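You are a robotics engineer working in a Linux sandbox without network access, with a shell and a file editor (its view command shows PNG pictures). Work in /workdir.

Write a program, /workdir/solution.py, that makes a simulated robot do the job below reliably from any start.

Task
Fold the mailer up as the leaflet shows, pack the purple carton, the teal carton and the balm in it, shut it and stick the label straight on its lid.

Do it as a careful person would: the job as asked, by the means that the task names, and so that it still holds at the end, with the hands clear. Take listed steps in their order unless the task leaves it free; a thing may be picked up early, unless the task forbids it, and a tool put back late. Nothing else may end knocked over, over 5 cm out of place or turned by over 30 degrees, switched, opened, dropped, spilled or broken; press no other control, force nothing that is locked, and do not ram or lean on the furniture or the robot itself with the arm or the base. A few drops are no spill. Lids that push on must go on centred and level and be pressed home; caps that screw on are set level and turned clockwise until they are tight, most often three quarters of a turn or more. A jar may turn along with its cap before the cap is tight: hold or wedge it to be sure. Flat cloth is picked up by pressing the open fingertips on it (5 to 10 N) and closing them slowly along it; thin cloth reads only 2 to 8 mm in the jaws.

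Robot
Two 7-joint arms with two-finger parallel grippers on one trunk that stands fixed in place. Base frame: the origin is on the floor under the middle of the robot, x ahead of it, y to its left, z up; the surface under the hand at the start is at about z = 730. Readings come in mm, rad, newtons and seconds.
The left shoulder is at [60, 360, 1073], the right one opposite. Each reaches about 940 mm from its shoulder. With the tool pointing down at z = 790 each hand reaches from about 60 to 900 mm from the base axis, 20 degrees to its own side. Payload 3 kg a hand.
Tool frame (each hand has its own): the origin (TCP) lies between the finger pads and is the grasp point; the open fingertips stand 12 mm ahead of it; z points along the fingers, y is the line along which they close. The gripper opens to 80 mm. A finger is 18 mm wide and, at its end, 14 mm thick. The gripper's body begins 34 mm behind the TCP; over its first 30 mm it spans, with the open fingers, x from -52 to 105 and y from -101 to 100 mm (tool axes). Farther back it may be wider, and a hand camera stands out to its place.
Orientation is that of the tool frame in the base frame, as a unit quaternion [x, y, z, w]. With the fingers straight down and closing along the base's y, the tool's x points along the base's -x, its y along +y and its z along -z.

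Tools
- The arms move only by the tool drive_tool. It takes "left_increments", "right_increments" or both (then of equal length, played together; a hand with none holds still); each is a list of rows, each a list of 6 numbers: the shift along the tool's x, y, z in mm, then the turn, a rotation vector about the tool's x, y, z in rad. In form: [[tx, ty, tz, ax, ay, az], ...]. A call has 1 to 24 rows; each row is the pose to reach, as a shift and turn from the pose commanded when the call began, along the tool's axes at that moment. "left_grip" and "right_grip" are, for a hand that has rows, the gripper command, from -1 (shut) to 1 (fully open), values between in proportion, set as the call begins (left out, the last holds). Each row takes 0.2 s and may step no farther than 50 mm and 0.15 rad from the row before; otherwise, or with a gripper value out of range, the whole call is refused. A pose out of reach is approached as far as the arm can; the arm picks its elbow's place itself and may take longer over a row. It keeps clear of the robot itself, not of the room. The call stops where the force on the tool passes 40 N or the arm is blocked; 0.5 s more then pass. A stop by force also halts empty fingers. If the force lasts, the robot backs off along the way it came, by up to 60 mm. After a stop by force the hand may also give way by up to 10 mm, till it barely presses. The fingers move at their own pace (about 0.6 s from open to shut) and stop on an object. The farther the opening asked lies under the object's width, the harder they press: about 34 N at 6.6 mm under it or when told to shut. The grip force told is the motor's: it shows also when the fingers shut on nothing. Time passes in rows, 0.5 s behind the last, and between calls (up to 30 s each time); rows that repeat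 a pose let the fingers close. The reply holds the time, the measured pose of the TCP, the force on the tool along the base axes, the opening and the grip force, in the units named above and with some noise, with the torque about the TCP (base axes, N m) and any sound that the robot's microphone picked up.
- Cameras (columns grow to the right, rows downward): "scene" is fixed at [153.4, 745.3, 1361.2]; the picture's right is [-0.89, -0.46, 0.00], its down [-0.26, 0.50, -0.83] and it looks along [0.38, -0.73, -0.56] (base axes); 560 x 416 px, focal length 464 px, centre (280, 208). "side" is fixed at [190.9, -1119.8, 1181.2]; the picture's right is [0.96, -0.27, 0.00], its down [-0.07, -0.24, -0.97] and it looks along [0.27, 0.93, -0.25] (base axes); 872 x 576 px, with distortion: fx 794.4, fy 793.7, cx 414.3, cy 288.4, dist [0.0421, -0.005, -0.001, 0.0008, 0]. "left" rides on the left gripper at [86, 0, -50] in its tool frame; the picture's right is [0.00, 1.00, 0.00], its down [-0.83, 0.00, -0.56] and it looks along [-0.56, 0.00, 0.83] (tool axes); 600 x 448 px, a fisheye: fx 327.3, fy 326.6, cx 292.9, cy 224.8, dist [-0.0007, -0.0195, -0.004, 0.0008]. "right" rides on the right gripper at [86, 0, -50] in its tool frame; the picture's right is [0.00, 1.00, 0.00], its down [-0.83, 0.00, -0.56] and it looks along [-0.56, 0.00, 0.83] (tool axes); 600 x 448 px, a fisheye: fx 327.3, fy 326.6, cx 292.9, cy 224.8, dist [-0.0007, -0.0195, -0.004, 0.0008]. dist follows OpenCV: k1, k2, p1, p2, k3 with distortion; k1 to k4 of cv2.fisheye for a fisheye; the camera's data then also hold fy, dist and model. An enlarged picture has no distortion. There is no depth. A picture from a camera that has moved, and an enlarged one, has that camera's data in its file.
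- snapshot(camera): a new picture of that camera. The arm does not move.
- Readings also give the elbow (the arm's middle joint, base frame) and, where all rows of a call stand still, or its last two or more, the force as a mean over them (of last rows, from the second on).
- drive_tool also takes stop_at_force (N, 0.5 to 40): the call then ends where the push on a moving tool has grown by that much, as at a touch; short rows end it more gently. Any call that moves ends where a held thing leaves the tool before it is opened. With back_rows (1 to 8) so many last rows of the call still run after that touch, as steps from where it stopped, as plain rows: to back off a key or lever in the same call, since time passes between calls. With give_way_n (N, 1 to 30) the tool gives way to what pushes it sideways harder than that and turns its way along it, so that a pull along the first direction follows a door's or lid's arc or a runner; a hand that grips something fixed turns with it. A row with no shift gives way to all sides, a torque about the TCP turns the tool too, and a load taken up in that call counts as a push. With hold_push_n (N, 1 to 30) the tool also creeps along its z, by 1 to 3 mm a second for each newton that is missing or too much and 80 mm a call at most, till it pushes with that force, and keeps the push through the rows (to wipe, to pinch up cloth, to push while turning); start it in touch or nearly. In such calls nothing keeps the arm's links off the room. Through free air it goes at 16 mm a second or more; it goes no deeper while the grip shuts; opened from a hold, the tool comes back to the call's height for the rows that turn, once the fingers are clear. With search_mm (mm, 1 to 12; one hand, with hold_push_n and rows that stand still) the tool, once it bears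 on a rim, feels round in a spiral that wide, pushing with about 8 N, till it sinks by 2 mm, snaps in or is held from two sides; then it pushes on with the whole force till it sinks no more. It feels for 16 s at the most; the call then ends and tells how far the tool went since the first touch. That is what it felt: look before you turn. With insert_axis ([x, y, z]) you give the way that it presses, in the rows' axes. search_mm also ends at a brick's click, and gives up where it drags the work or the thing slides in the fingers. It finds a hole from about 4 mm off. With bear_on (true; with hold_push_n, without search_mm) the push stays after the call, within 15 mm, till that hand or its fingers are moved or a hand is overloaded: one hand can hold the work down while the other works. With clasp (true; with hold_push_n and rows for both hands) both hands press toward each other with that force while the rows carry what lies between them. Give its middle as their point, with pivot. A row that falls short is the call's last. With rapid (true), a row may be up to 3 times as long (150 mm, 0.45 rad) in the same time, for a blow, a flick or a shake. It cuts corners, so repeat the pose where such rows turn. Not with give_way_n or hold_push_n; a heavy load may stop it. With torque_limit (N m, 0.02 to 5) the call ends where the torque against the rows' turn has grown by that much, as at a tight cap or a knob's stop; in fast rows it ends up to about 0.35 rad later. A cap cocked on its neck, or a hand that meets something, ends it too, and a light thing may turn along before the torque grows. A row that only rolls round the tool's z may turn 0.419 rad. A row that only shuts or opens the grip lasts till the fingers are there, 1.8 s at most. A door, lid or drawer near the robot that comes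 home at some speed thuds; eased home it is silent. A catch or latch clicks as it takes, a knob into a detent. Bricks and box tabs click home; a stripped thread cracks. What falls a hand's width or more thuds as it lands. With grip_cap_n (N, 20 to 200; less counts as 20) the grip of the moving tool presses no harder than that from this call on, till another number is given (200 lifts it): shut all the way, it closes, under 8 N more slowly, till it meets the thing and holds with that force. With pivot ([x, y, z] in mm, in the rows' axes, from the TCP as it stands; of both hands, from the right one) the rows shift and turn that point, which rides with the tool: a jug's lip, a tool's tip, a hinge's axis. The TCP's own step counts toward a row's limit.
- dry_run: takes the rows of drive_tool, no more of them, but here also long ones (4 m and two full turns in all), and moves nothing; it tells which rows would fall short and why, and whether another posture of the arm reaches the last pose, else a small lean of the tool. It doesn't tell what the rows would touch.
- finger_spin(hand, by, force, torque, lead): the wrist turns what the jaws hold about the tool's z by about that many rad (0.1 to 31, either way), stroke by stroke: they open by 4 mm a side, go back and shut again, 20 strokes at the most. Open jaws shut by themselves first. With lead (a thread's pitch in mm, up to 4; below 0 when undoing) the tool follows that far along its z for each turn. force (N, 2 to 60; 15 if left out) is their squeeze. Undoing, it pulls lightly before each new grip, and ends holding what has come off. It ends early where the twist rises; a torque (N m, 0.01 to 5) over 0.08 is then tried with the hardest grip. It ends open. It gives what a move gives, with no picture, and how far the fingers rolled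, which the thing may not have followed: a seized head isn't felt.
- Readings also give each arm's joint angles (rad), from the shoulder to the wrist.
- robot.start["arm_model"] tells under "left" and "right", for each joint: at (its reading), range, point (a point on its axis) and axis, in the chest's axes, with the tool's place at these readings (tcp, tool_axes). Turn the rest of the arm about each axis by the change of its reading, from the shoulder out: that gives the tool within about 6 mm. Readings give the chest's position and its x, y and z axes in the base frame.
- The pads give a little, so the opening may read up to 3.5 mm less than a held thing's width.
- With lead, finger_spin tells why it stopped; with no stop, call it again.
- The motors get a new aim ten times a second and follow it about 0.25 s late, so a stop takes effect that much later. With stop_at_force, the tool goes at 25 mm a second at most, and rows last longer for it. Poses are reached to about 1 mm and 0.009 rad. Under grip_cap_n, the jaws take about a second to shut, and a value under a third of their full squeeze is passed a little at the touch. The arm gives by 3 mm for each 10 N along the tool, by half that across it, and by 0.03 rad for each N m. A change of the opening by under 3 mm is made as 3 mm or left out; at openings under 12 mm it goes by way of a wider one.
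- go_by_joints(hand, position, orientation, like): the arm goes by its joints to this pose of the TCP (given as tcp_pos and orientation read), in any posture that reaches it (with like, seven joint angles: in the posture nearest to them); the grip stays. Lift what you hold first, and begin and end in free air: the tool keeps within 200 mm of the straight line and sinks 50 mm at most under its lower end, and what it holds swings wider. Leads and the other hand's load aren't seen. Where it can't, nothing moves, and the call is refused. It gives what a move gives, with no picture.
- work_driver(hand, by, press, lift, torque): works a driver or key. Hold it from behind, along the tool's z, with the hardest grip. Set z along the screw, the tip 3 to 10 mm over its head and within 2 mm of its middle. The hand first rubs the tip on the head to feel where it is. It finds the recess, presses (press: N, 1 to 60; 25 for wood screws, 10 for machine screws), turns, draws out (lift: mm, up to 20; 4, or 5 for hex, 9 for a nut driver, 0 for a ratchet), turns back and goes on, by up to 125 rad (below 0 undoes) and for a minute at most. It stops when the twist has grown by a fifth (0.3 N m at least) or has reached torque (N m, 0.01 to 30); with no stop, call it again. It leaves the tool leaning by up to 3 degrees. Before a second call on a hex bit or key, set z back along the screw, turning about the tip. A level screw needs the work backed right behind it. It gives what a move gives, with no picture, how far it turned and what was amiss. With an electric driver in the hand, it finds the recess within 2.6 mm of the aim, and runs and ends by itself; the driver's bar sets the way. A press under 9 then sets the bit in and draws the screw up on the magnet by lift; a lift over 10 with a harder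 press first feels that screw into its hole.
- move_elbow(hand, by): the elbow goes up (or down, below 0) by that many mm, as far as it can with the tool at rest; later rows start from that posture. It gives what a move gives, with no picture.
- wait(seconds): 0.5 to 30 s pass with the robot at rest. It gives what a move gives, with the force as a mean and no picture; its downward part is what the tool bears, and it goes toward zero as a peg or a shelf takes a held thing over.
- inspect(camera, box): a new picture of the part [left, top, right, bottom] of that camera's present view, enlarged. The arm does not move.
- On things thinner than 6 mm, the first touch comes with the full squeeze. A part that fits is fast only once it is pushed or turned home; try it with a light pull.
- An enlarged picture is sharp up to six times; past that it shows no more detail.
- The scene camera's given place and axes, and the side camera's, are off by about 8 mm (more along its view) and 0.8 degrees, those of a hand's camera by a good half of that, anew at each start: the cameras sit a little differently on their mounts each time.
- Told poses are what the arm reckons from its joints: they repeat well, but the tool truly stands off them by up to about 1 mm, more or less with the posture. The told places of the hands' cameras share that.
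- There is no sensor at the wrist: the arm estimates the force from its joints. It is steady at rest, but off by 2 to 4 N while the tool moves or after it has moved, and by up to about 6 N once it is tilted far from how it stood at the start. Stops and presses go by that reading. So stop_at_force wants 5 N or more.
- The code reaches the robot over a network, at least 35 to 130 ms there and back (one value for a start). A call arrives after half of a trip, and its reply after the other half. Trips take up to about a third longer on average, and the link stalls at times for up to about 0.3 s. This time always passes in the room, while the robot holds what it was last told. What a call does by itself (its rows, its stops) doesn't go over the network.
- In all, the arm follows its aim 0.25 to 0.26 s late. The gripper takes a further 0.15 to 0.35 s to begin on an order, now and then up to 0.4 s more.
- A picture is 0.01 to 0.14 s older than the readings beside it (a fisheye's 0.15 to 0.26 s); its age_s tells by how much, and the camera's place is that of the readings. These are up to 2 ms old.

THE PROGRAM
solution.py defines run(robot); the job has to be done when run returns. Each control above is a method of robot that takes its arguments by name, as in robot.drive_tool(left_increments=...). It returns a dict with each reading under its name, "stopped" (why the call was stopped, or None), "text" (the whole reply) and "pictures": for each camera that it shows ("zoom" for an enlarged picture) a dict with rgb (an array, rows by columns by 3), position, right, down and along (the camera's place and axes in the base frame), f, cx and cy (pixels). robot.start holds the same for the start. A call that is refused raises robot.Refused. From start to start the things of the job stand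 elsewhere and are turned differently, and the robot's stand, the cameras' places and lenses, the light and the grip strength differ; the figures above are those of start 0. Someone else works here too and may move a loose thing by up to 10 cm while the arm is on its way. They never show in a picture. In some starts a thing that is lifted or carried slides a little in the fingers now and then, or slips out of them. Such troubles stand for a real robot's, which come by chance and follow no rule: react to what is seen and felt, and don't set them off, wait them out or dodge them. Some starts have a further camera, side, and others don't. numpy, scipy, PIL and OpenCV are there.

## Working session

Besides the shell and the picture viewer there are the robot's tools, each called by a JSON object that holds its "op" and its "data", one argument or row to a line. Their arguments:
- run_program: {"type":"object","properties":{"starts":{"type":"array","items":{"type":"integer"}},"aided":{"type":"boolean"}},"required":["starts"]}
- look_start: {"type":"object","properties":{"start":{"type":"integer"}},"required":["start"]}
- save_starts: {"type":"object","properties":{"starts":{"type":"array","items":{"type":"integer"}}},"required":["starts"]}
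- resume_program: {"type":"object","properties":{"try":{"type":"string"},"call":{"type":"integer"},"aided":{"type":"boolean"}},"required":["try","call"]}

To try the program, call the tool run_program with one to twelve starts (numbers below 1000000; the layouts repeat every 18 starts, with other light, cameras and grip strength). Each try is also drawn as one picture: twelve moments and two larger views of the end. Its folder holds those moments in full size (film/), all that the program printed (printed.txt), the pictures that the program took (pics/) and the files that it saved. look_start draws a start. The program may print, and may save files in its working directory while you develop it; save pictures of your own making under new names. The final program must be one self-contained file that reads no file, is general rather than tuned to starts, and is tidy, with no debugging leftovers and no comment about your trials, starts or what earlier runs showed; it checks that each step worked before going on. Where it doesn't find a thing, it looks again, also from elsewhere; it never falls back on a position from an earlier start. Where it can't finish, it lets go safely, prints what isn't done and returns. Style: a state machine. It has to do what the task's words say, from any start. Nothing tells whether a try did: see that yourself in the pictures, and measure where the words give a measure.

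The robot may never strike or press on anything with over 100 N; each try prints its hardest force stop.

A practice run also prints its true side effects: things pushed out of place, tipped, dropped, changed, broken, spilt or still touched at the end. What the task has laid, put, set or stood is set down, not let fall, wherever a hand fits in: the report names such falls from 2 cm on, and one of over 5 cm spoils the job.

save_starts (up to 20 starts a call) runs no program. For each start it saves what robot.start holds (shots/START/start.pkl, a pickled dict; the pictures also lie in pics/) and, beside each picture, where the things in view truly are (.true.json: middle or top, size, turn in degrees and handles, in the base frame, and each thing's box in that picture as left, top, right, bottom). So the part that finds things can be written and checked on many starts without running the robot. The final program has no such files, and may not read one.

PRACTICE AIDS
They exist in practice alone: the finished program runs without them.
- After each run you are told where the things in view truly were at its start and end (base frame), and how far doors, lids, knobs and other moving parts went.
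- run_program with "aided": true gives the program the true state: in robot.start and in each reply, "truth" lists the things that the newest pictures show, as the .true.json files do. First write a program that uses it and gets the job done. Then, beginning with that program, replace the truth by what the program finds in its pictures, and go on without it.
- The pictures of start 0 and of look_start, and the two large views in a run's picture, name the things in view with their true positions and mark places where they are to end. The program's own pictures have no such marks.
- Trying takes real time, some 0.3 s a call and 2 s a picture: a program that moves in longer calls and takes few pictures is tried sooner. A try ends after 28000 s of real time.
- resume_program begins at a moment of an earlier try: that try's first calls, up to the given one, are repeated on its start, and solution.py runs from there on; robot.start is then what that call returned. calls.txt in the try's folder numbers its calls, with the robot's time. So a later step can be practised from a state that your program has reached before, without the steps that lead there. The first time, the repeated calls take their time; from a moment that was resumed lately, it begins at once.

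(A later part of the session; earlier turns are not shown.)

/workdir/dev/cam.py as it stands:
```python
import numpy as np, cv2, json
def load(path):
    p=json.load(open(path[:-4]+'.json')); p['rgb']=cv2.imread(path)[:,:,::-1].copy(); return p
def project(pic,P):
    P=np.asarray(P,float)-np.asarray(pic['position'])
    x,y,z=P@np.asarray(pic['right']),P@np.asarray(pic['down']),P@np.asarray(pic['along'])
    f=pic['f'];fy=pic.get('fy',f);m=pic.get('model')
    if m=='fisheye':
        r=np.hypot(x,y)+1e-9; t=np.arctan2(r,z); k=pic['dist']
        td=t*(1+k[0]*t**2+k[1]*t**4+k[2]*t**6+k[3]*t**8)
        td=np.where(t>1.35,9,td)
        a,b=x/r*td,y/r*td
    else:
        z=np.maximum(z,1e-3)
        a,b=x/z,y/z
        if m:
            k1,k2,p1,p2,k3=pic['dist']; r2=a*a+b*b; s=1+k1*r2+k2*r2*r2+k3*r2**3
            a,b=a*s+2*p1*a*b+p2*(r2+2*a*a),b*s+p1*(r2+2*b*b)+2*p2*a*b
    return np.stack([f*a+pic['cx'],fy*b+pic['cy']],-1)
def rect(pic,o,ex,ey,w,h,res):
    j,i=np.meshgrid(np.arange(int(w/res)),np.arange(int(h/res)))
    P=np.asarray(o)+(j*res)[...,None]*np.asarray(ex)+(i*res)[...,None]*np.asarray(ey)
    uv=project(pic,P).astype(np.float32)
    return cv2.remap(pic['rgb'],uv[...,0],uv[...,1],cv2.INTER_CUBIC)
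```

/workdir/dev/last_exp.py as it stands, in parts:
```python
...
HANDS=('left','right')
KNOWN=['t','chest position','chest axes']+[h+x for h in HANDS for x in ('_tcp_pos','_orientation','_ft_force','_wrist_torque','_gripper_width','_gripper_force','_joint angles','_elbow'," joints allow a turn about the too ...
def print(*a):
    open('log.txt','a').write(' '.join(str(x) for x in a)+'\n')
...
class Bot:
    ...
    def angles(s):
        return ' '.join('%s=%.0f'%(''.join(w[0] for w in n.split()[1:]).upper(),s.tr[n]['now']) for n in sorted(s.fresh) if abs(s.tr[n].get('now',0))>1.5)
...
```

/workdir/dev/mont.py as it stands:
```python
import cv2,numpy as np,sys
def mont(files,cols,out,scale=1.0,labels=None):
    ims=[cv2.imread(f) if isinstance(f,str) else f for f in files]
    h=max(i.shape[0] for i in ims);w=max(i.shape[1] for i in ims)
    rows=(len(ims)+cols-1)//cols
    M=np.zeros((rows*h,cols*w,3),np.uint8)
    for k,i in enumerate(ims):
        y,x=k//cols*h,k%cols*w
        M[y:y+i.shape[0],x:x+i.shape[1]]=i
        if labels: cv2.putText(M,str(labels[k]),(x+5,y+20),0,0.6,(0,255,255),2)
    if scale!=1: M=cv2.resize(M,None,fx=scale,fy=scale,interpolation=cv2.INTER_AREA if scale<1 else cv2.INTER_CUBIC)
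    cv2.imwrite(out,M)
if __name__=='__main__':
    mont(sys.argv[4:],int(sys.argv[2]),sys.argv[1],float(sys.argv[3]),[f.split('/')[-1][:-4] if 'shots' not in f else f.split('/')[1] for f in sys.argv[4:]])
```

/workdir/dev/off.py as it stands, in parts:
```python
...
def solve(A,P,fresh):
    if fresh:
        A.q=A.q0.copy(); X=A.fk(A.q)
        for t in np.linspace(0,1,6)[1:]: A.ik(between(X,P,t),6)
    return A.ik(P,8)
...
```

View /workdir/v/s0.png

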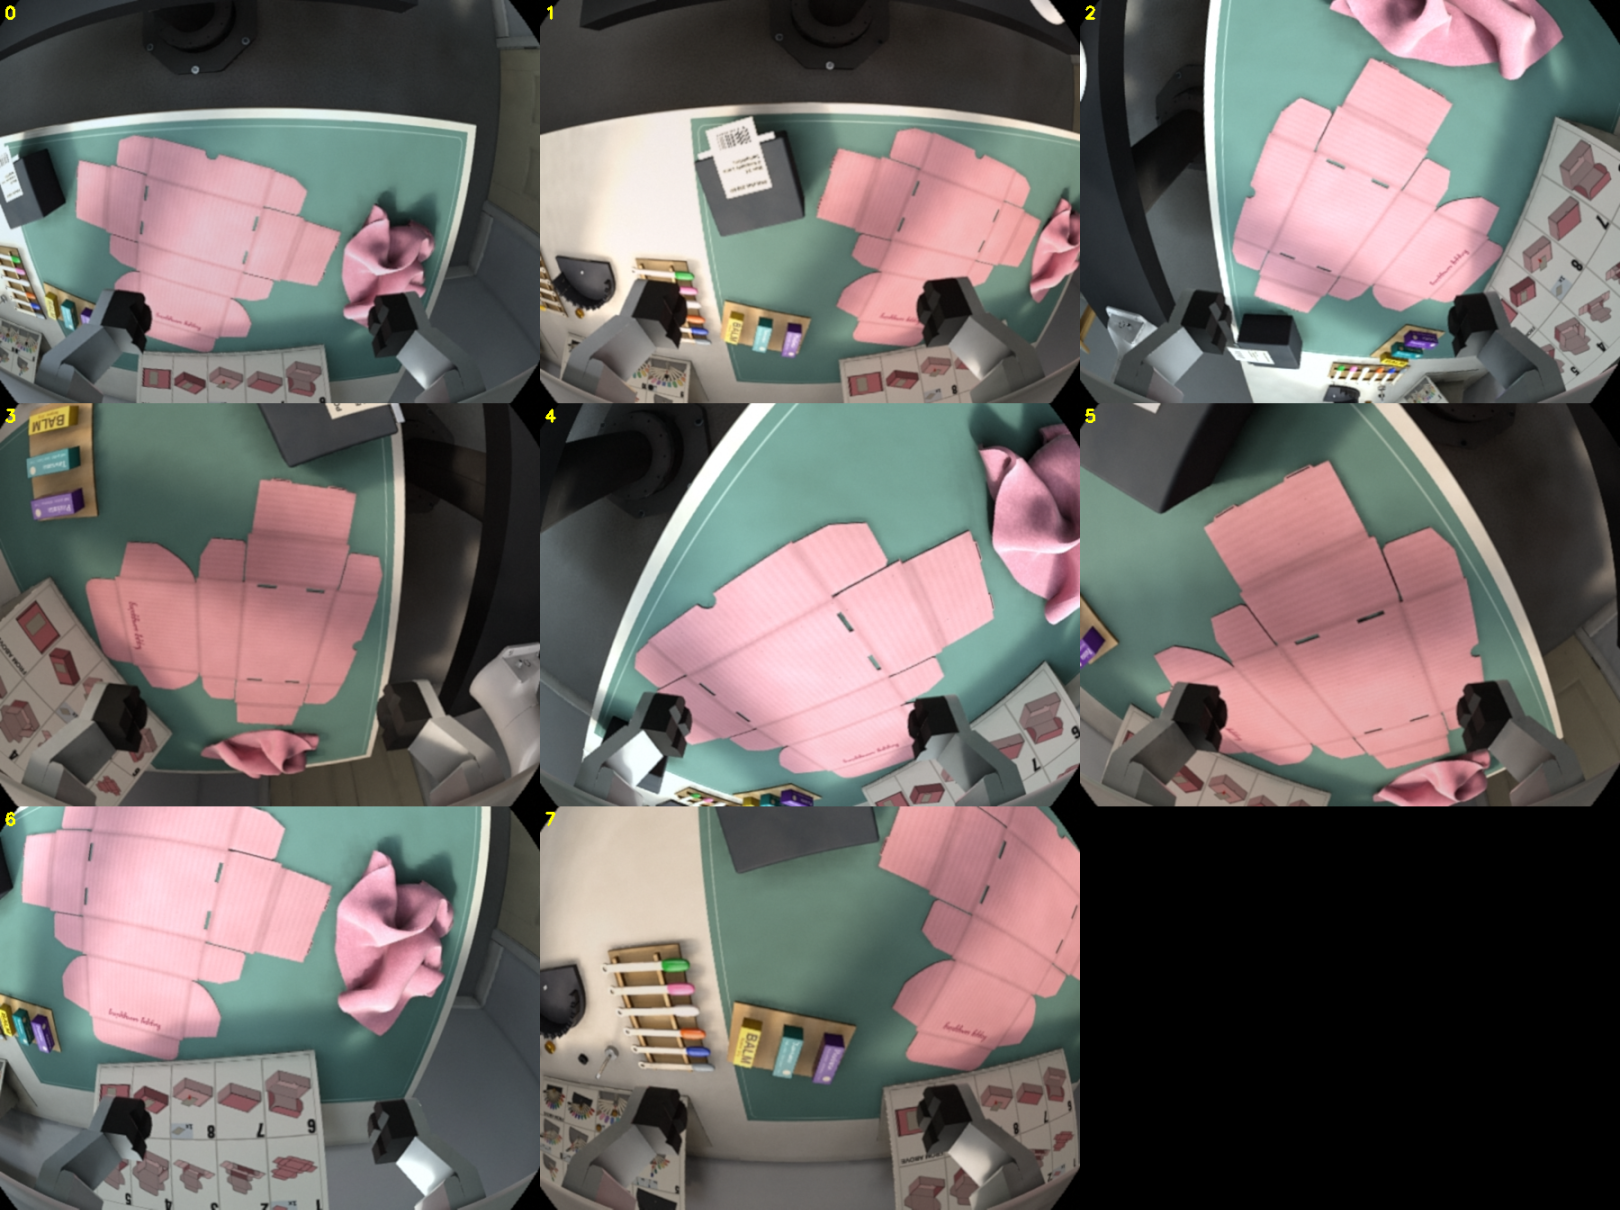

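```bash
cd /workdir; mkdir -p src; cat > src/a_geometry.py <<'E'
"""Folds a cardboard mailer, packs three goods in it, shuts it and labels its lid.

Lengths are in mm and angles in degrees. The mailer's frame lies on the table under the middle
of its base: u points from the front wall to the lid, v to the left and z up.
"""
import math
import re

import cv2
import numpy as np
from scipy.spatial.transform import Rotation

# ---------------------------------------------------------------------------------- geometry

TABLE = 730.0
LEFT, RIGHT = 1, -1
HAND = {LEFT: "left", RIGHT: "right"}
TIP = np.array([0.0, 0.0, 12.0])  # middle of the fingertips in the tool frame
FINGER = 13.2  # thickness of a fingertip
inv = np.linalg.inv


def sin(a):
    return math.sin(math.radians(a))


def cos(a):
    return math.cos(math.radians(a))


def wrap(a):
    return (a + 180) % 360 - 180


def heading(a):
    return np.array([cos(a), sin(a)])


def spin(axis, a):
    """Rotation matrix of a degrees about a unit axis."""
    return cv2.Rodrigues(math.radians(a) * np.array(axis, float))[0]


def frame(place=(0, 0, 0), turn=None):
    pose = np.eye(4)
    pose[:3, 3] = place
    if turn is not None:
        pose[:3, :3] = turn
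    return pose


def on_table(x, y, yaw, z=TABLE):
    return frame([x, y, z], spin((0, 0, 1), yaw))


def put(turn, point, place):
    """The pose with this orientation that has its own `point` at `place`."""
    return frame(np.asarray(place, float) - turn @ np.asarray(point, float), turn)


def about(axis, point, a):
    return put(spin(axis, a), point, point)


def up(pose, z):
    return frame([0, 0, z]) @ pose


def drawn_back(pose, distance):
    return pose @ frame([0, 0, -distance])


def downward(yaw, lean_u=0.0, lean_v=0.0):
    """Fingers down; at yaw 0 they close along v. The wrist leans toward +u and +v."""
    return spin((0, 1, 0), lean_u) @ spin((1, 0, 0), -lean_v) @ spin((0, 0, 1), yaw) @ np.diag([-1.0, 1, -1])


def moved(pose, points):
    return np.asarray(points, float) @ pose[:3, :3].T + pose[:3, 3]


def rotvec(turn):
    return Rotation.from_matrix(turn).as_rotvec()


def apart(a, b):
    """Distance and angle (rad) between two poses."""
    return np.linalg.norm(a[:3, 3] - b[:3, 3]), np.linalg.norm(rotvec(a[:3, :3].T @ b[:3, :3]))


def between(a, b, t):
    turn = cv2.Rodrigues(rotvec(a[:3, :3].T @ b[:3, :3]) * t)[0]
    return frame(a[:3, 3] + (b[:3, 3] - a[:3, 3]) * t, a[:3, :3] @ turn)


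def rectangle(u0, u1, v0, v1):
    return [(u0, v0), (u1, v0), (u1, v1), (u0, v1)]


def along_outline(polygon, step):
    """Points along a polygon's sides, and the outward normal at each."""
    polygon = np.array(polygon, float)
    if cv2.contourArea(polygon.astype(np.float32), oriented=True) < 0:
        polygon = polygon[::-1]
    points, normals = [], []
    for a, b in zip(polygon, np.roll(polygon, -1, 0)):
        length = np.linalg.norm(b - a)
        n = max(1, round(length / step))
        points += [a + (b - a) * (i + 0.5) / n for i in range(n)]
        normals += [np.array([b[1] - a[1], a[0] - b[0]]) / length] * n
    return np.array(points), np.array(normals)


def inside_outline(polygon, step, margin=0.0):
    """A grid of points that lie at least `margin` inside a polygon."""
    polygon = np.array(polygon, np.float32)
    low, high = polygon.min(0), polygon.max(0)
    axes = [np.linspace(a, b, 2 * max(1, round((b - a) / step)) + 1)[1::2] for a, b in zip(low, high)]
    return np.array([(u, v) for u in axes[0] for v in axes[1]
                     if cv2.pointPolygonTest(polygon, (float(u), float(v)), True) >= margin]).reshape(-1, 2)


def at_height(points, z):
    return np.column_stack([points, np.full(len(points), float(z))])

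E
cat > /tmp/a.py <<'E'
import sys; sys.path.insert(0,'dev')
from cam import *; from mont import mont
import pickle
acc=0
ims=[]
for s in (0,5,7,8):
    D=pickle.load(open(f'data/s{s}.pkl','rb'))
    t=[t for t in D[0]['truth'] if t['name']=='mailer'][0]
    a=np.radians(t['yaw']+90); eu=np.array([np.cos(a),np.sin(a),0]); ev=np.array([-np.sin(a),np.cos(a),0])
    c=np.array([t['centre'][0],t['centre'][1],733])
    im=rect(D[2]['pic'],c+310*eu+245*ev,-ev,-eu,490,445,0.6)
    ims.append(im[:,:,::-1])
mont(ims,2,'v/a.png',1)
E
python /tmp/a.py
```

```text
Traceback (most recent call last):
  File "/tmp/a.py", line 8, in <module>
    t=[t for t in D[0]['truth'] if t['name']=='mailer'][0]
                                   ~^^^^^^^^
TypeError: string indices must be integers, not 'str'
```

View /workdir/v/a.png

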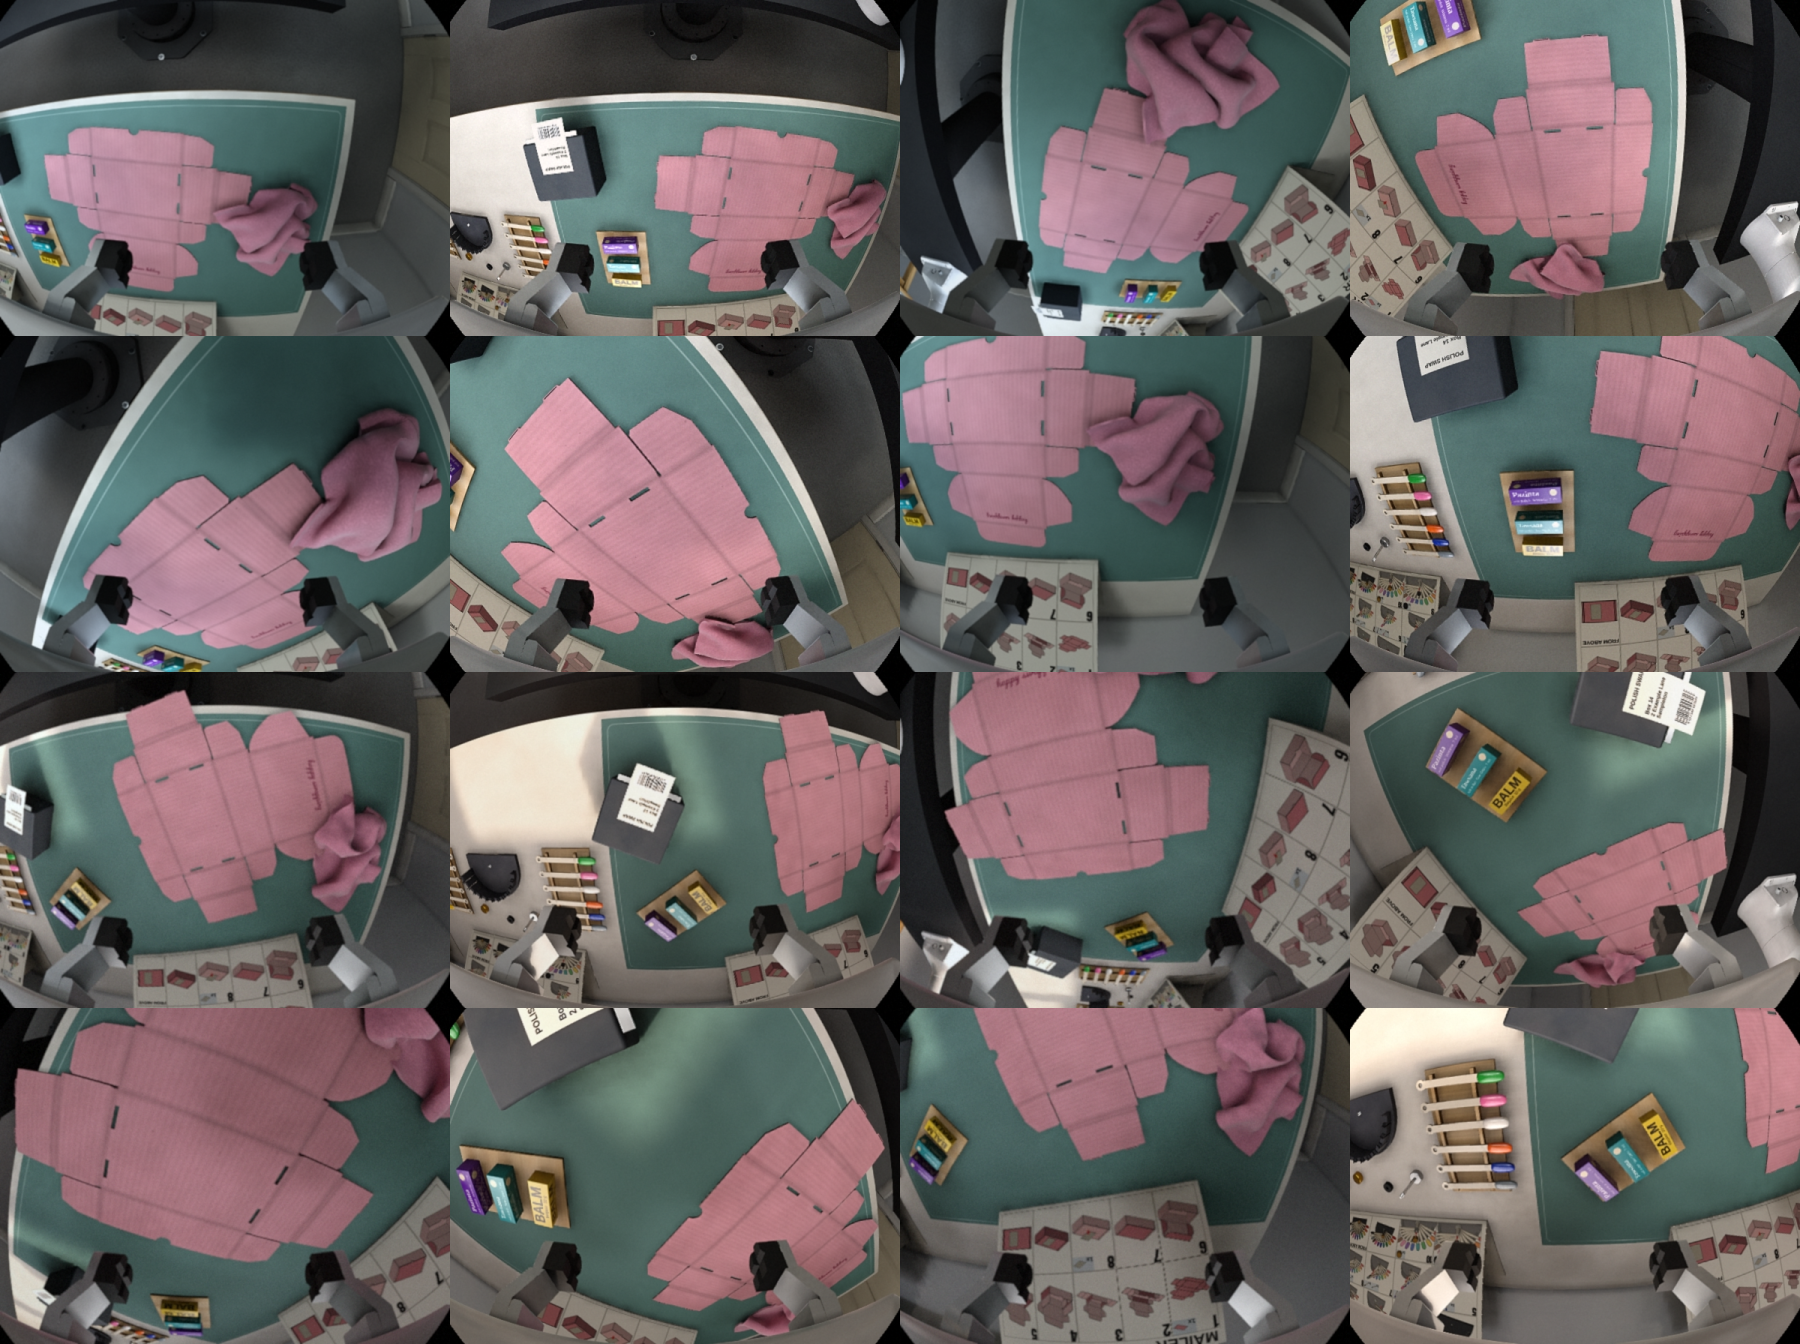

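```bash
cd /workdir; cat > src/b_card.py <<'E'

# ------------------------------------------------------------------------- the mailer's model

CARD = 3.0  # thickness of the board
HALF_DEPTH, HALF_WIDTH = 61.5, 98.4  # the base's hinges
EAR_HINGE, WING_HINGE, LID_HINGE, TUCK_HINGE = 95.0, 87.0, 124.0, 244.0
FRONT, BACK = -1, 1
WALL = {FRONT: "front", BACK: "back"}


class Panel:
    """A stiff piece of the blank, drawn flat, with the crease that joins it to its parent."""

    def __init__(self, parent, hinge, axis, outline):
        self.parent, self.outline = parent, outline
        self.hinge, self.axis = np.array([*hinge, CARD / 2]), np.array([*axis, 0.0])
        self.rim, self.outward = along_outline(outline, 7)
        self.face = inside_outline(outline, 16, 3)


def cut_panels():
    notch = [(-124, 11), (-117, 8), (-114, 0), (-117, -8), (-124, -11)]
    tuck_side = [(244, 83), (278, 82), (292, 75), (300, 60)]
    panels = {
        "base": Panel(None, (0, 0), (0, 0), rectangle(-HALF_DEPTH, HALF_DEPTH, -HALF_WIDTH, HALF_WIDTH)),
        "front": Panel("base", (-HALF_DEPTH, 0), (0, 1), rectangle(-124, -HALF_DEPTH, -95, 95) + notch),
        "back": Panel("base", (HALF_DEPTH, 0), (0, -1), rectangle(HALF_DEPTH, LID_HINGE, -95, 95)),
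        "lid": Panel("back", (LID_HINGE, 0), (0, -1), rectangle(LID_HINGE, TUCK_HINGE, -87, 87)),
        "tuck": Panel("lid", (TUCK_HINGE, 0), (0, -1), tuck_side + [(u, -v) for u, v in tuck_side[::-1]]),
    }
    for s in (LEFT, RIGHT):
        def flap(parent, hinge, outline):
            return Panel(parent, (0, s * hinge), (s, 0), [(u, s * v) for u, v in outline])

        for end in (FRONT, BACK):
            ear = [(64, 95), (121, 95), (119, 130), (106, 152), (64, 152)]
            panels["ear", s, end] = flap(WALL[end], EAR_HINGE, [(end * u, v) for u, v in ear])
        panels["wing", s] = flap("lid", WING_HINGE, [(127, 87), (146, 120), (178, 141), (219, 141), (238, 87)])
        panels["outer", s] = flap("base", HALF_WIDTH, rectangle(-63, 63, HALF_WIDTH, 161))
        panels["top", s] = flap(("outer", s), 161, rectangle(-60, 60, 161, 168))
        panels["inner", s] = flap(("top", s), 168, [(-60, 168), (60, 168), (56.5, 228.5), (-56.5, 228.5)])
    return panels


PANELS = cut_panels()


def lineage(name):
    """A panel and those it hangs on, without the base."""
    return [] if name == "base" else [name] + lineage(PANELS[name].parent)


class Mailer:
    """Where the mailer lies and how far each crease is folded."""

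    def __init__(self, x, y, yaw, angles=None):
        self.place = np.array([x, y, yaw], float)
        self.angles = {name: 0.0 for name in PANELS if name != "base"} | (angles or {})

    def copy(self, place=None, angles=None):
        return Mailer(*(self.place if place is None else place), self.angles | (angles or {}))

    @property
    def pose(self):
        return on_table(*self.place)

    def frames(self):
        frames = {"base": self.pose}
        for name, panel in PANELS.items():
            if panel.parent:
                frames[name] = frames[panel.parent] @ about(panel.axis, panel.hinge, self.angles[name])
        return frames

    def surface(self):
        frames = self.frames()
        return np.vstack([moved(frames[name], at_height(p.face, CARD / 2)) for name, p in PANELS.items()])

    def rims(self):
        frames = self.frames()
        return np.vstack([moved(frames[name], at_height(p.rim, CARD / 2)) for name, p in PANELS.items()])

E
cat > src/c_vision.py <<'E'

# ------------------------------------------------------------------------------------- seeing

PINK, GREEN = 0.05, -0.05  # limits of (R - G) / (R + G) for the board and for the mat


def hand_boxes(width):
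    """Boxes (x0, x1, y0, y1, z0, z1) in the tool frame that make up a hand."""
    boxes = [(-21, 21, -98, 98, -46, -34), (-31, 31, -102, 102, -100, -46)]
    for s in (1, -1):
        for half, thick, z0, z1 in ((9, FINGER, -5.5, 12), (10.5, 18, -14, -5.5), (10.5, 25, -34, -14)):
            boxes.append((-half, half, *sorted((s * width / 2, s * (width / 2 + thick))), z0, z1))
    return boxes


def box_edges(box, n=6):
    corners = np.array([(x, y, z) for x in box[:2] for y in box[2:4] for z in box[4:]], float)
    return np.vstack([np.linspace(corners[i], corners[i | bit], n)
                      for i in range(8) for bit in (1, 2, 4) if not i & bit])


def read(image, pixels, outside=0):
    """Bilinear samples of an image at an array of (column, row) pairs."""
    flat = pixels.reshape(-1, 2).astype(np.float32)
    rows = max(1, -(-len(flat) // 4096))
    grid = np.resize(flat, (rows, -(-len(flat) // rows) or 1, 2))
    values = cv2.remap(image, grid, None, cv2.INTER_LINEAR, borderValue=outside)
    return values.reshape(-1, *image.shape[2:])[:len(flat)].reshape(pixels.shape[:-1] + image.shape[2:])


class View:
    """One picture of a hand's fisheye camera. `mounts` holds each camera's offset on its hand."""

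    def __init__(self, picture, side, hands, mounts):
        self.side, self.mounts = side, mounts
        self.told = frame(picture["position"], np.column_stack([picture[k] for k in ("right", "down", "along")]))
        self.scale = np.array([picture["f"], picture.get("fy", picture["f"])])
        self.centre, self.lens = np.array([picture["cx"], picture["cy"]]), np.array(picture["dist"], float)
        self.rgb = cv2.GaussianBlur(np.asarray(picture["rgb"], np.float32), (0, 0), 0.6)
        red, green = self.rgb[..., 0], self.rgb[..., 1]
        self.redness = red - green
        self.chroma = self.redness / (red + green + 20)
        self.clear = self.unhidden(hands)

    @property
    def camera(self):
        offset = self.mounts[self.side]
        return self.told @ frame(offset[:3], cv2.Rodrigues(np.radians(offset[3:]))[0])

    def project(self, points):
        local = moved(inv(self.camera), points)
        radius = np.hypot(local[..., 0], local[..., 1]) + 1e-9
        angle = np.minimum(np.arctan2(radius, local[..., 2]), 1.45)
        bent = angle * np.polyval([*self.lens[::-1], 1], angle ** 2)
        return local[..., :2] * (bent / radius)[..., None] * self.scale + self.centre

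    def unhidden(self, hands):
        """1 where the picture shows the room, 0 on the hands and outside the lens's circle."""
        rows, columns = np.indices(self.chroma.shape)
        clear = (np.hypot(columns - self.centre[0], rows - self.centre[1]) < self.scale[0] * 0.98).astype(np.uint8)
        for side, (pose, width) in hands.items():
            boxes = hand_boxes(width) + [(-52, 105, -22, 22, -85, -42), (-50, 50, -50, 50, -290, -100)] * (side != self.side)
            for box in boxes:
                points = moved(pose, box_edges(box))
                points = points[moved(inv(self.camera), points)[:, 2] > 15]
                if len(points) > 2:
                    cv2.fillConvexPoly(clear, cv2.convexHull(self.project(points).astype(np.int32)), 0)
        return cv2.erode(clear, np.ones((13, 13), np.uint8), borderValue=0).astype(np.float32)

    def sees(self, pixels):
        return read(self.clear, pixels) > 0.99

    def silhouette(self, mailer):
        mask = np.zeros(self.chroma.shape, np.uint8)
        for name, pose in mailer.frames().items():
            corners = np.array(PANELS[name].outline, float)
            ring = np.linspace(corners, np.roll(corners, -1, 0), 8, endpoint=False, axis=1).reshape(-1, 2)
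            for z in (0, CARD):
                cv2.fillPoly(mask, [np.round(self.project(moved(pose, at_height(ring, z))) * 8).astype(np.int32)], 1, shift=3)
        return mask.astype(np.float32)

    def gradient(self, points, normals):
        """How many pixels each point's image moves along its normal for a mm along x, y and z."""
        here = self.project(points)
        return np.stack([((self.project(points + 0.1 * axis) - here) * normals).sum(1) / 0.1 for axis in np.eye(3)], 1)

    def image_normals(self, points, outward, tangents):
        pixels = self.project(points)
        along = self.project(points + tangents) - pixels
        normals = along[:, ::-1] * (1, -1) / (np.linalg.norm(along, axis=1, keepdims=True) + 1e-9)
        return pixels, normals * np.sign(((self.project(points + outward) - pixels) * normals).sum(1))[:, None]


def steepest_fall(image, pixels, normals, reach, allowed=None):
    """Offset along each normal at which an image falls most steeply, and that fall per pixel."""
    steps = np.arange(-reach - 1, reach + 1.25, 0.5)
    profile = read(image, pixels[:, None] + steps[:, None] * normals[:, None])
    fall = profile[:, :-2] - profile[:, 2:]
    inner = fall[:, 1:-1]
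    peaks = (inner >= fall[:, :-2]) & (inner >= fall[:, 2:])
    steps = steps[2:-2]
    if allowed:
        peaks &= allowed(pixels[:, None] + steps[:, None] * normals[:, None], normals[:, None])
    best = (inner * peaks * (1 - 0.3 * np.abs(steps) / reach)).argmax(1)
    rows = np.arange(len(best))
    a, b, c = (fall[rows, best + k] for k in range(3))
    return steps[best] + np.clip(0.25 * (a - c) / np.minimum(a - 2 * b + c, -1e-6), -0.25, 0.25), b * peaks[rows, best]


def rim_matches(view, mailer, reach):
    """The points of the mailer's rim that stand against the room, and where the picture has them."""
    eye, frames = view.camera[:3, 3], mailer.frames()
    names, points, outward, tangents = [], [], [], []
    for name, panel in PANELS.items():
        pose = frames[name]
        near_face = CARD if (eye - pose[:3, 3]) @ pose[:3, 2] > CARD / 2 else 0.0
        names += [name] * len(panel.rim)
        points.append(moved(pose, at_height(panel.rim, near_face)))
        outward.append(panel.outward @ pose[:3, :2].T)
        tangents.append(np.cross(outward[-1], pose[:3, 2]))
    points = np.vstack(points)
    pixels, normals = view.image_normals(points, np.vstack(outward), np.vstack(tangents))
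    mask = view.silhouette(mailer)
    open_rim = view.sees(pixels) & (read(mask, pixels - 3 * normals) > 0.9)
    open_rim &= (read(mask, pixels + 4 * normals) < 0.1) & (read(mask, pixels + 7 * normals) < 0.1)
    index = np.flatnonzero(open_rim)
    pixels, normals = pixels[index], normals[index]

    def board_against_room(at, normal):
        inner, outer = read(view.chroma, at - 3 * normal), read(view.chroma, at + 4 * normal)
        return (inner > PINK) & (outer < np.minimum(PINK, inner - 0.08)) & view.sees(at)

    offset, fall = steepest_fall(view.redness, pixels, normals, reach, board_against_room)
    return [names[i] for i in index], points[index], normals, offset, fall > 2


class Fit:
    """The mailer fitted to the outlines in some views.

    `slack` gives, for each crease that is fitted too, how far off its guess may be. With
    `calibrate` the cameras' places on their hands are fitted along with it.
    """

    def __init__(self, views, guess, slack=None, calibrate=False, reaches=(14, 10, 7, 5, 3, 3, 2)):
        self.mailer, self.views, slack = guess.copy(), views, slack or {}
        creases, sides = list(slack), [LEFT, RIGHT] * calibrate
        spread = np.array([15, 15, 6, *slack.values()] + [4, 4, 4, 0.5, 0.5, 0.5] * len(sides), float)
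        drift = np.concatenate([np.zeros(3 + len(creases)), *(views[0].mounts[s] for s in sides)])
        for reach in reaches:
            rows, offsets = self.linearise(reach, creases, sides)
            change = np.zeros(len(spread))
            for scale in (reach, reach / 2, reach / 3, reach / 4):
                weights = 0.3 / (1 + ((offsets - rows @ change) / max(scale, 0.7)) ** 2) ** 2 / max(1, reach / 3) ** 2
                normal = rows.T @ (rows * weights[:, None]) + np.diag(spread ** -2)
                change = np.linalg.solve(normal, rows.T @ (weights * offsets) - drift / spread ** 2)
            drift += change
            self.mailer.place += change[:3]
            for name, delta in zip(creases, change[3:]):
                self.mailer.angles[name] += delta
            for s, delta in zip(sides, change[3 + len(creases):].reshape(-1, 6)):
                views[0].mounts[s] += delta
        deviation = np.sqrt(np.diag(inv(normal)))
        self.doubt = max(deviation[0], deviation[1], 2 * deviation[2])
        self.crease_doubt = dict(zip(creases, deviation[3:]))
        self.count()

    def linearise(self, reach, creases, sides):
        frames, rows, offsets = self.mailer.frames(), [], []
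        for view in self.views:
            names, points, normals, offset, found = rim_matches(view, self.mailer, reach)
            pull = view.gradient(points, normals)

            def turning(axis, centre):
                return np.radians((np.cross(axis, points - centre) * pull).sum(1))

            columns = [pull[:, 0], pull[:, 1], turning((0, 0, 1), frames["base"][:3, 3])]
            for crease in creases:
                carried = {name for name in PANELS if crease in lineage(name)}
                pose, panel = frames[crease], PANELS[crease]
                columns.append(turning(pose[:3, :3] @ panel.axis, moved(pose, panel.hinge)) * [n in carried for n in names])
            camera = view.camera
            for s in sides:
                own = float(s == view.side)
                columns += [-own * pull @ axis for axis in camera[:3, :3].T]
                columns += [-own * turning(axis, camera[:3, 3]) for axis in camera[:3, :3].T]
            rows.append(np.column_stack(columns)[found])
            offsets.append(offset[found])
        return np.vstack(rows), np.concatenate(offsets)

    def count(self):
        """For each panel, how many rim points should show and how many do."""
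        self.expected, self.matched = dict.fromkeys(PANELS, 0), dict.fromkeys(PANELS, 0)
        for view in self.views:
            names, _, _, _, found = rim_matches(view, self.mailer, 2)
            for name, hit in zip(names, found):
                self.expected[name] += 1
                self.matched[name] += int(hit)
        self.share = sum(self.matched.values()) / max(1, sum(self.expected.values()))


class Plan:
    """A grid over the table; rows run along x and columns along y."""

    def __init__(self, x0, x1, y0, y1, cell):
        self.origin, self.cell = np.array([x0, y0], float), cell
        self.points = np.stack(np.meshgrid(np.arange(x0, x1, cell), np.arange(y0, y1, cell), indexing="ij"), -1)
        self.shape = self.points.shape[:2]

    def index(self, points):
        return (np.asarray(points)[..., :2] - self.origin) / self.cell

    def pixels(self, view, z):
        return view.project(np.dstack([self.points, np.full(self.shape, z)]))

    def paint(self, polygons):
        mask = np.zeros(self.shape, np.uint8)
        for polygon in polygons:
            cv2.fillPoly(mask, [np.round(self.index(polygon)[:, ::-1] * 8).astype(np.int32)], 1, shift=3)
        return mask > 0


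def find_blank(views):
    """A rough place of the flat blank, by sliding its shape over the pink seen from above."""
    plan, stamp = Plan(-100, 1200, -500, 850, 5), Plan(-340, 345, -340, 345, 5)
    votes, seen = np.zeros(plan.shape, np.float32), np.zeros(plan.shape, np.float32)
    for view in views:
        pixels = plan.pixels(view, TABLE + CARD)
        votes += np.where(read(view.chroma, pixels) > PINK, 1, -1) * view.sees(pixels)
        seen += view.sees(pixels)
    pinkness, best = votes / np.maximum(seen, 1), (-np.inf,)
    for yaw in range(-180, 180, 3):
        shape = stamp.paint([moved(on_table(0, 0, yaw), at_height(p.outline, 0)) for p in PANELS.values()]).astype(np.uint8)
        template = 2.0 * shape - cv2.dilate(shape, np.ones((9, 9), np.uint8))
        _, score, _, (column, row) = cv2.minMaxLoc(cv2.matchTemplate(pinkness, template.astype(np.float32), cv2.TM_CCORR))
        best = max(best, (score, *(plan.points[row, column] - stamp.origin), yaw))
    return Mailer(*best[1:])

E
cat > dev/t.py <<'E'
import glob,pickle,sys,time
sys.path.insert(0,'/workdir/dev')
for _f in sorted(glob.glob('/workdir/src/*.py')): exec(compile(open(_f).read(),_f,'exec'))
from mont import mont
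np.set_printoptions(suppress=True,linewidth=200,precision=1)
def survey(s,which=range(8)):
    D=pickle.load(open(f'/workdir/data/s{s}.pkl','rb')); mounts={1:np.zeros(6),-1:np.zeros(6)}
    V=[]
    for i in which:
        d=D[i]; side=1 if d['hand']=='left' else -1; o=D[i^1]
        V.append(View(d['pic'],side,{side:(d['pose'],80),-side:(o['pose'],80)},mounts))
    tr={}
    for d in D: tr.update(d['truth'])
    return V,tr
def draw(view,mailer=None,k=1):
    im=np.clip(view.rgb[:,:,::-1],0,255).astype(np.uint8).copy()
    im[view.clear<.5]//=2
    im[(view.clear<.5),0]+=40
    im=cv2.resize(im,None,fx=k,fy=k,interpolation=cv2.INTER_CUBIC)
    if mailer:
        names,points,normals,offset,found=rim_matches(view,mailer,2)
        for p,f in zip(view.project(points),found):
            cv2.circle(im,tuple(int(x) for x in (p+.5)*k),1,(0,255,0) if f else (255,0,0),-1)
    return im
E
cat > /tmp/a.py <<'E'
exec(open('dev/t.py').read())
for s in range(18):
    V,tr=survey(s); t0=time.time()
    g=find_blank(V[:2]); t1=time.time()
    f=Fit(V[:6],g,calibrate=True); t=tr['mailer']
    print(s,'%.1f %.1f'%(t1-t0,time.time()-t1),g.place,f.mailer.place,'err',f.mailer.place-[*t['centre'][:2],wrap(t['yaw']+90)],'%.2f %.2f'%(f.share,f.doubt),V[0].mounts[1],V[0].mounts[-1])
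    if s==3: mont([draw(v,f.mailer) for v in V[:6]],3,'v/a.png')
E
python /tmp/a.py
```

```text
0 0.3 0.2 [520. 145. -15.] [528.9 146.  -16.6] err [-0.1 -1.  -0.6] 0.94 0.45 [ 0.8  2.3  5.8  0.1 -0.3 -0.1] [ 1.7  5.  10.7 -0.2  0.4  0.7]
1 0.3 0.2 [430.  85. -12.] [432.   87.5 -11.6] err [1.  0.5 0.4] 0.90 0.33 [ 1.7 -0.3  3.5  0.1  0.1 -0.2] [-0.3 -0.5 -4.1 -0.  -0.1 -0.1]
2 0.3 0.2 [460. 140.  -6.] [454.8 146.1  -5.6] err [-1.2  0.1  0.4] 0.80 0.35 [-0.9 -5.8  3.5 -0.2 -0.  -0.1] [ 5.5 -3.7 -0.3  0.3  0.5 -0.1]
3 0.3 0.2 [530.  90.  -6.] [536.3  90.7  -5.5] err [-0.7  0.7 -0.5] 0.86 0.52 [ 0.8  1.1 -3.2 -0.2  0.2 -0.6] [-1.1 -0.1 -3.1 -0.2  0.1  0.5]
4 0.3 0.2 [445. 215. 108.] [448.5 218.1 108.1] err [-3.5 -1.9  0.1] 0.84 0.49 [-0.6 -5.2  3.  -0.3 -0.1  0.2] [ 4.  -0.2  0.1 -0.2  0.7  0.6]
5 0.3 0.2 [435. 160.  21.] [436.1 158.1  22.4] err [-2.9 -0.9  0.4] 0.89 0.37 [-0.1 -1.4 -0.  -0.2  0.1 -0.4] [ 2.9 -2.7 -8.4  0.1 -0.  -0.6]
6 0.2 0.2 [420. 130.  -6.] [422.1 130.3  -4.7] err [-2.9  0.3  0.3] 0.93 0.34 [-2.1 -4.2  7.5 -0.3  0.2 -0.3] [ 1.2  0.6 -4.3  0.2  0.4  0.3]
7 0.3 0.2 [425. 125. -15.] [429.8 127.6 -14.2] err [-1.2 -0.4 -0.2] 0.93 0.34 [ 5.9  2.3  7.1 -0.  -0.   0.1] [ 0.6  2.3  0.4 -0.2 -0.1 -0.1]
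8 0.3 0.2 [400. 190.  12.] [404.8 191.7  10.4] err [ 0.8 -0.3 -0.6] 0.83 0.40 [ 3.5  2.8 -7.2 -0.1 -0.8  0.3] [ 2.5  0.9 -1.8 -0.1  0.  -0.1]
9 0.3 0.2 [470. 240.  36.] [470.8 236.6  36.8] err [-1.2 -1.4 -0.2] 0.94 0.48 [-2.6  0.3  3.2 -0.1  0.3  0.4] [ 3.  -3.2  1.1  0.  -0.3 -0.1]
10 0.3 0.2 [480. 290. -12.] [490.9 289.4 -11. ] err [-0.1  0.4 -0. ] 0.93 0.61 [-1.6  6.5  0.5 -0.3 -0.2  0.2] [ 4.7  5.4 -3.7 -0.2 -0.  -0. ]
11 0.2 0.2 [450. 205.  -6.] [454.8 212.   -7.8] err [-0.2  0.   0.2] 0.90 0.47 [ 1.   0.6  6.2 -0.4  0.4  0.7] [ 1.9 -2.8 -3.9  0.5 -0.1 -0.1]
12 0.3 0.2 [490. 195.  24.] [493.5 187.9  23.9] err [-1.5 -0.1 -0.1] 0.94 0.38 [-1.5 -0.5 -0.6 -0.  -0.3  0.1] [ 0.4 -5.5  6.8 -0.2 -0.2  0.2]
13 0.3 0.2 [455. 230. -15.] [452.4 230.2 -16.5] err [ 0.4 -1.8 -0.5] 0.91 0.45 [-3.  -3.9  1.9 -0.2 -0.4  0.2] [ 0.9 -4.4  3.7  0.1  0.5 -0.1]
14 0.3 0.2 [460. 300.  39.] [461.7 297.4  38. ] err [ 0.7 -1.6 -0. ] 0.93 0.75 [-5.9  2.6 -1.4 -0.3  0.3  0.4] [-0.5 -1.2  3.5 -0.  -0.3  0.6]
15 0.2 0.2 [530. 100.  15.] [533.3 110.2  15.9] err [-0.7  0.2 -0.1] 0.96 0.43 [ 2.3  2.1 -2.  -0.   0.4  0.5] [ 2.5  4.9 -6.3 -0.1  0.6 -0.1]
16 0.2 0.2 [535.  50.  15.] [540.2  52.   14.7] err [-0.8  2.   0.7] 0.92 0.49 [-3.7  1.2  6.1 -0.2 -0.  -0.8] [ 2.3 -1.3 -0.1  0.1  0.3  0.2]
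17 0.3 0.2 [495. 200. -27.] [493.  199.7 -26.8] err [-2.  -3.3  0.2] 0.85 0.44 [-1.8 -4.3  4.7 -0.4  0.1 -0.5] [ 4.4 -4.4  2.1 -0.4  0.1 -0.1]
```

```bash
cd /workdir; cat > /tmp/a.py <<'E'
exec(open('dev/t.py').read())
plan=Plan(-135,312,-245,245,0.5); acc=np.zeros(plan.shape+(3,)); n=np.zeros(plan.shape)
for s in range(18):
    V,tr=survey(s)
    f=Fit(V,find_blank(V[:2]),calibrate=True)
    if s in (1,3,4,10,11,13,17): continue
    P=moved(f.mailer.pose,np.dstack([plan.points,np.full(plan.shape,3.)]))
    for v in V:
        px=v.project(P); d=P-v.camera[:3,3]; r=np.linalg.norm(d,axis=2); w=v.sees(px)*(-d[...,2]/r)**8*(300/r)**6
        acc+=read(v.rgb,px)*w[...,None]; n+=w
im=acc/n[...,None]; np.save('/tmp/avg.npy',im)
im=np.clip(im[:,:,::-1],0,255).astype(np.uint8); im=(im*.5+im[:,::-1]*.5).astype(np.uint8)
im=cv2.resize(im[:,480:],None,fx=2,fy=2,interpolation=cv2.INTER_CUBIC)
for p in PANELS.values():
    for q in p.rim:
        i=plan.index(q); cv2.circle(im,(int((i[1]-480+.5)*2),int((i[0]+.5)*2)),1,(0,255,255),-1)
cv2.imwrite('v/a.png',np.rot90(im))
E
python /tmp/a.py
```

```text
(no output)
```

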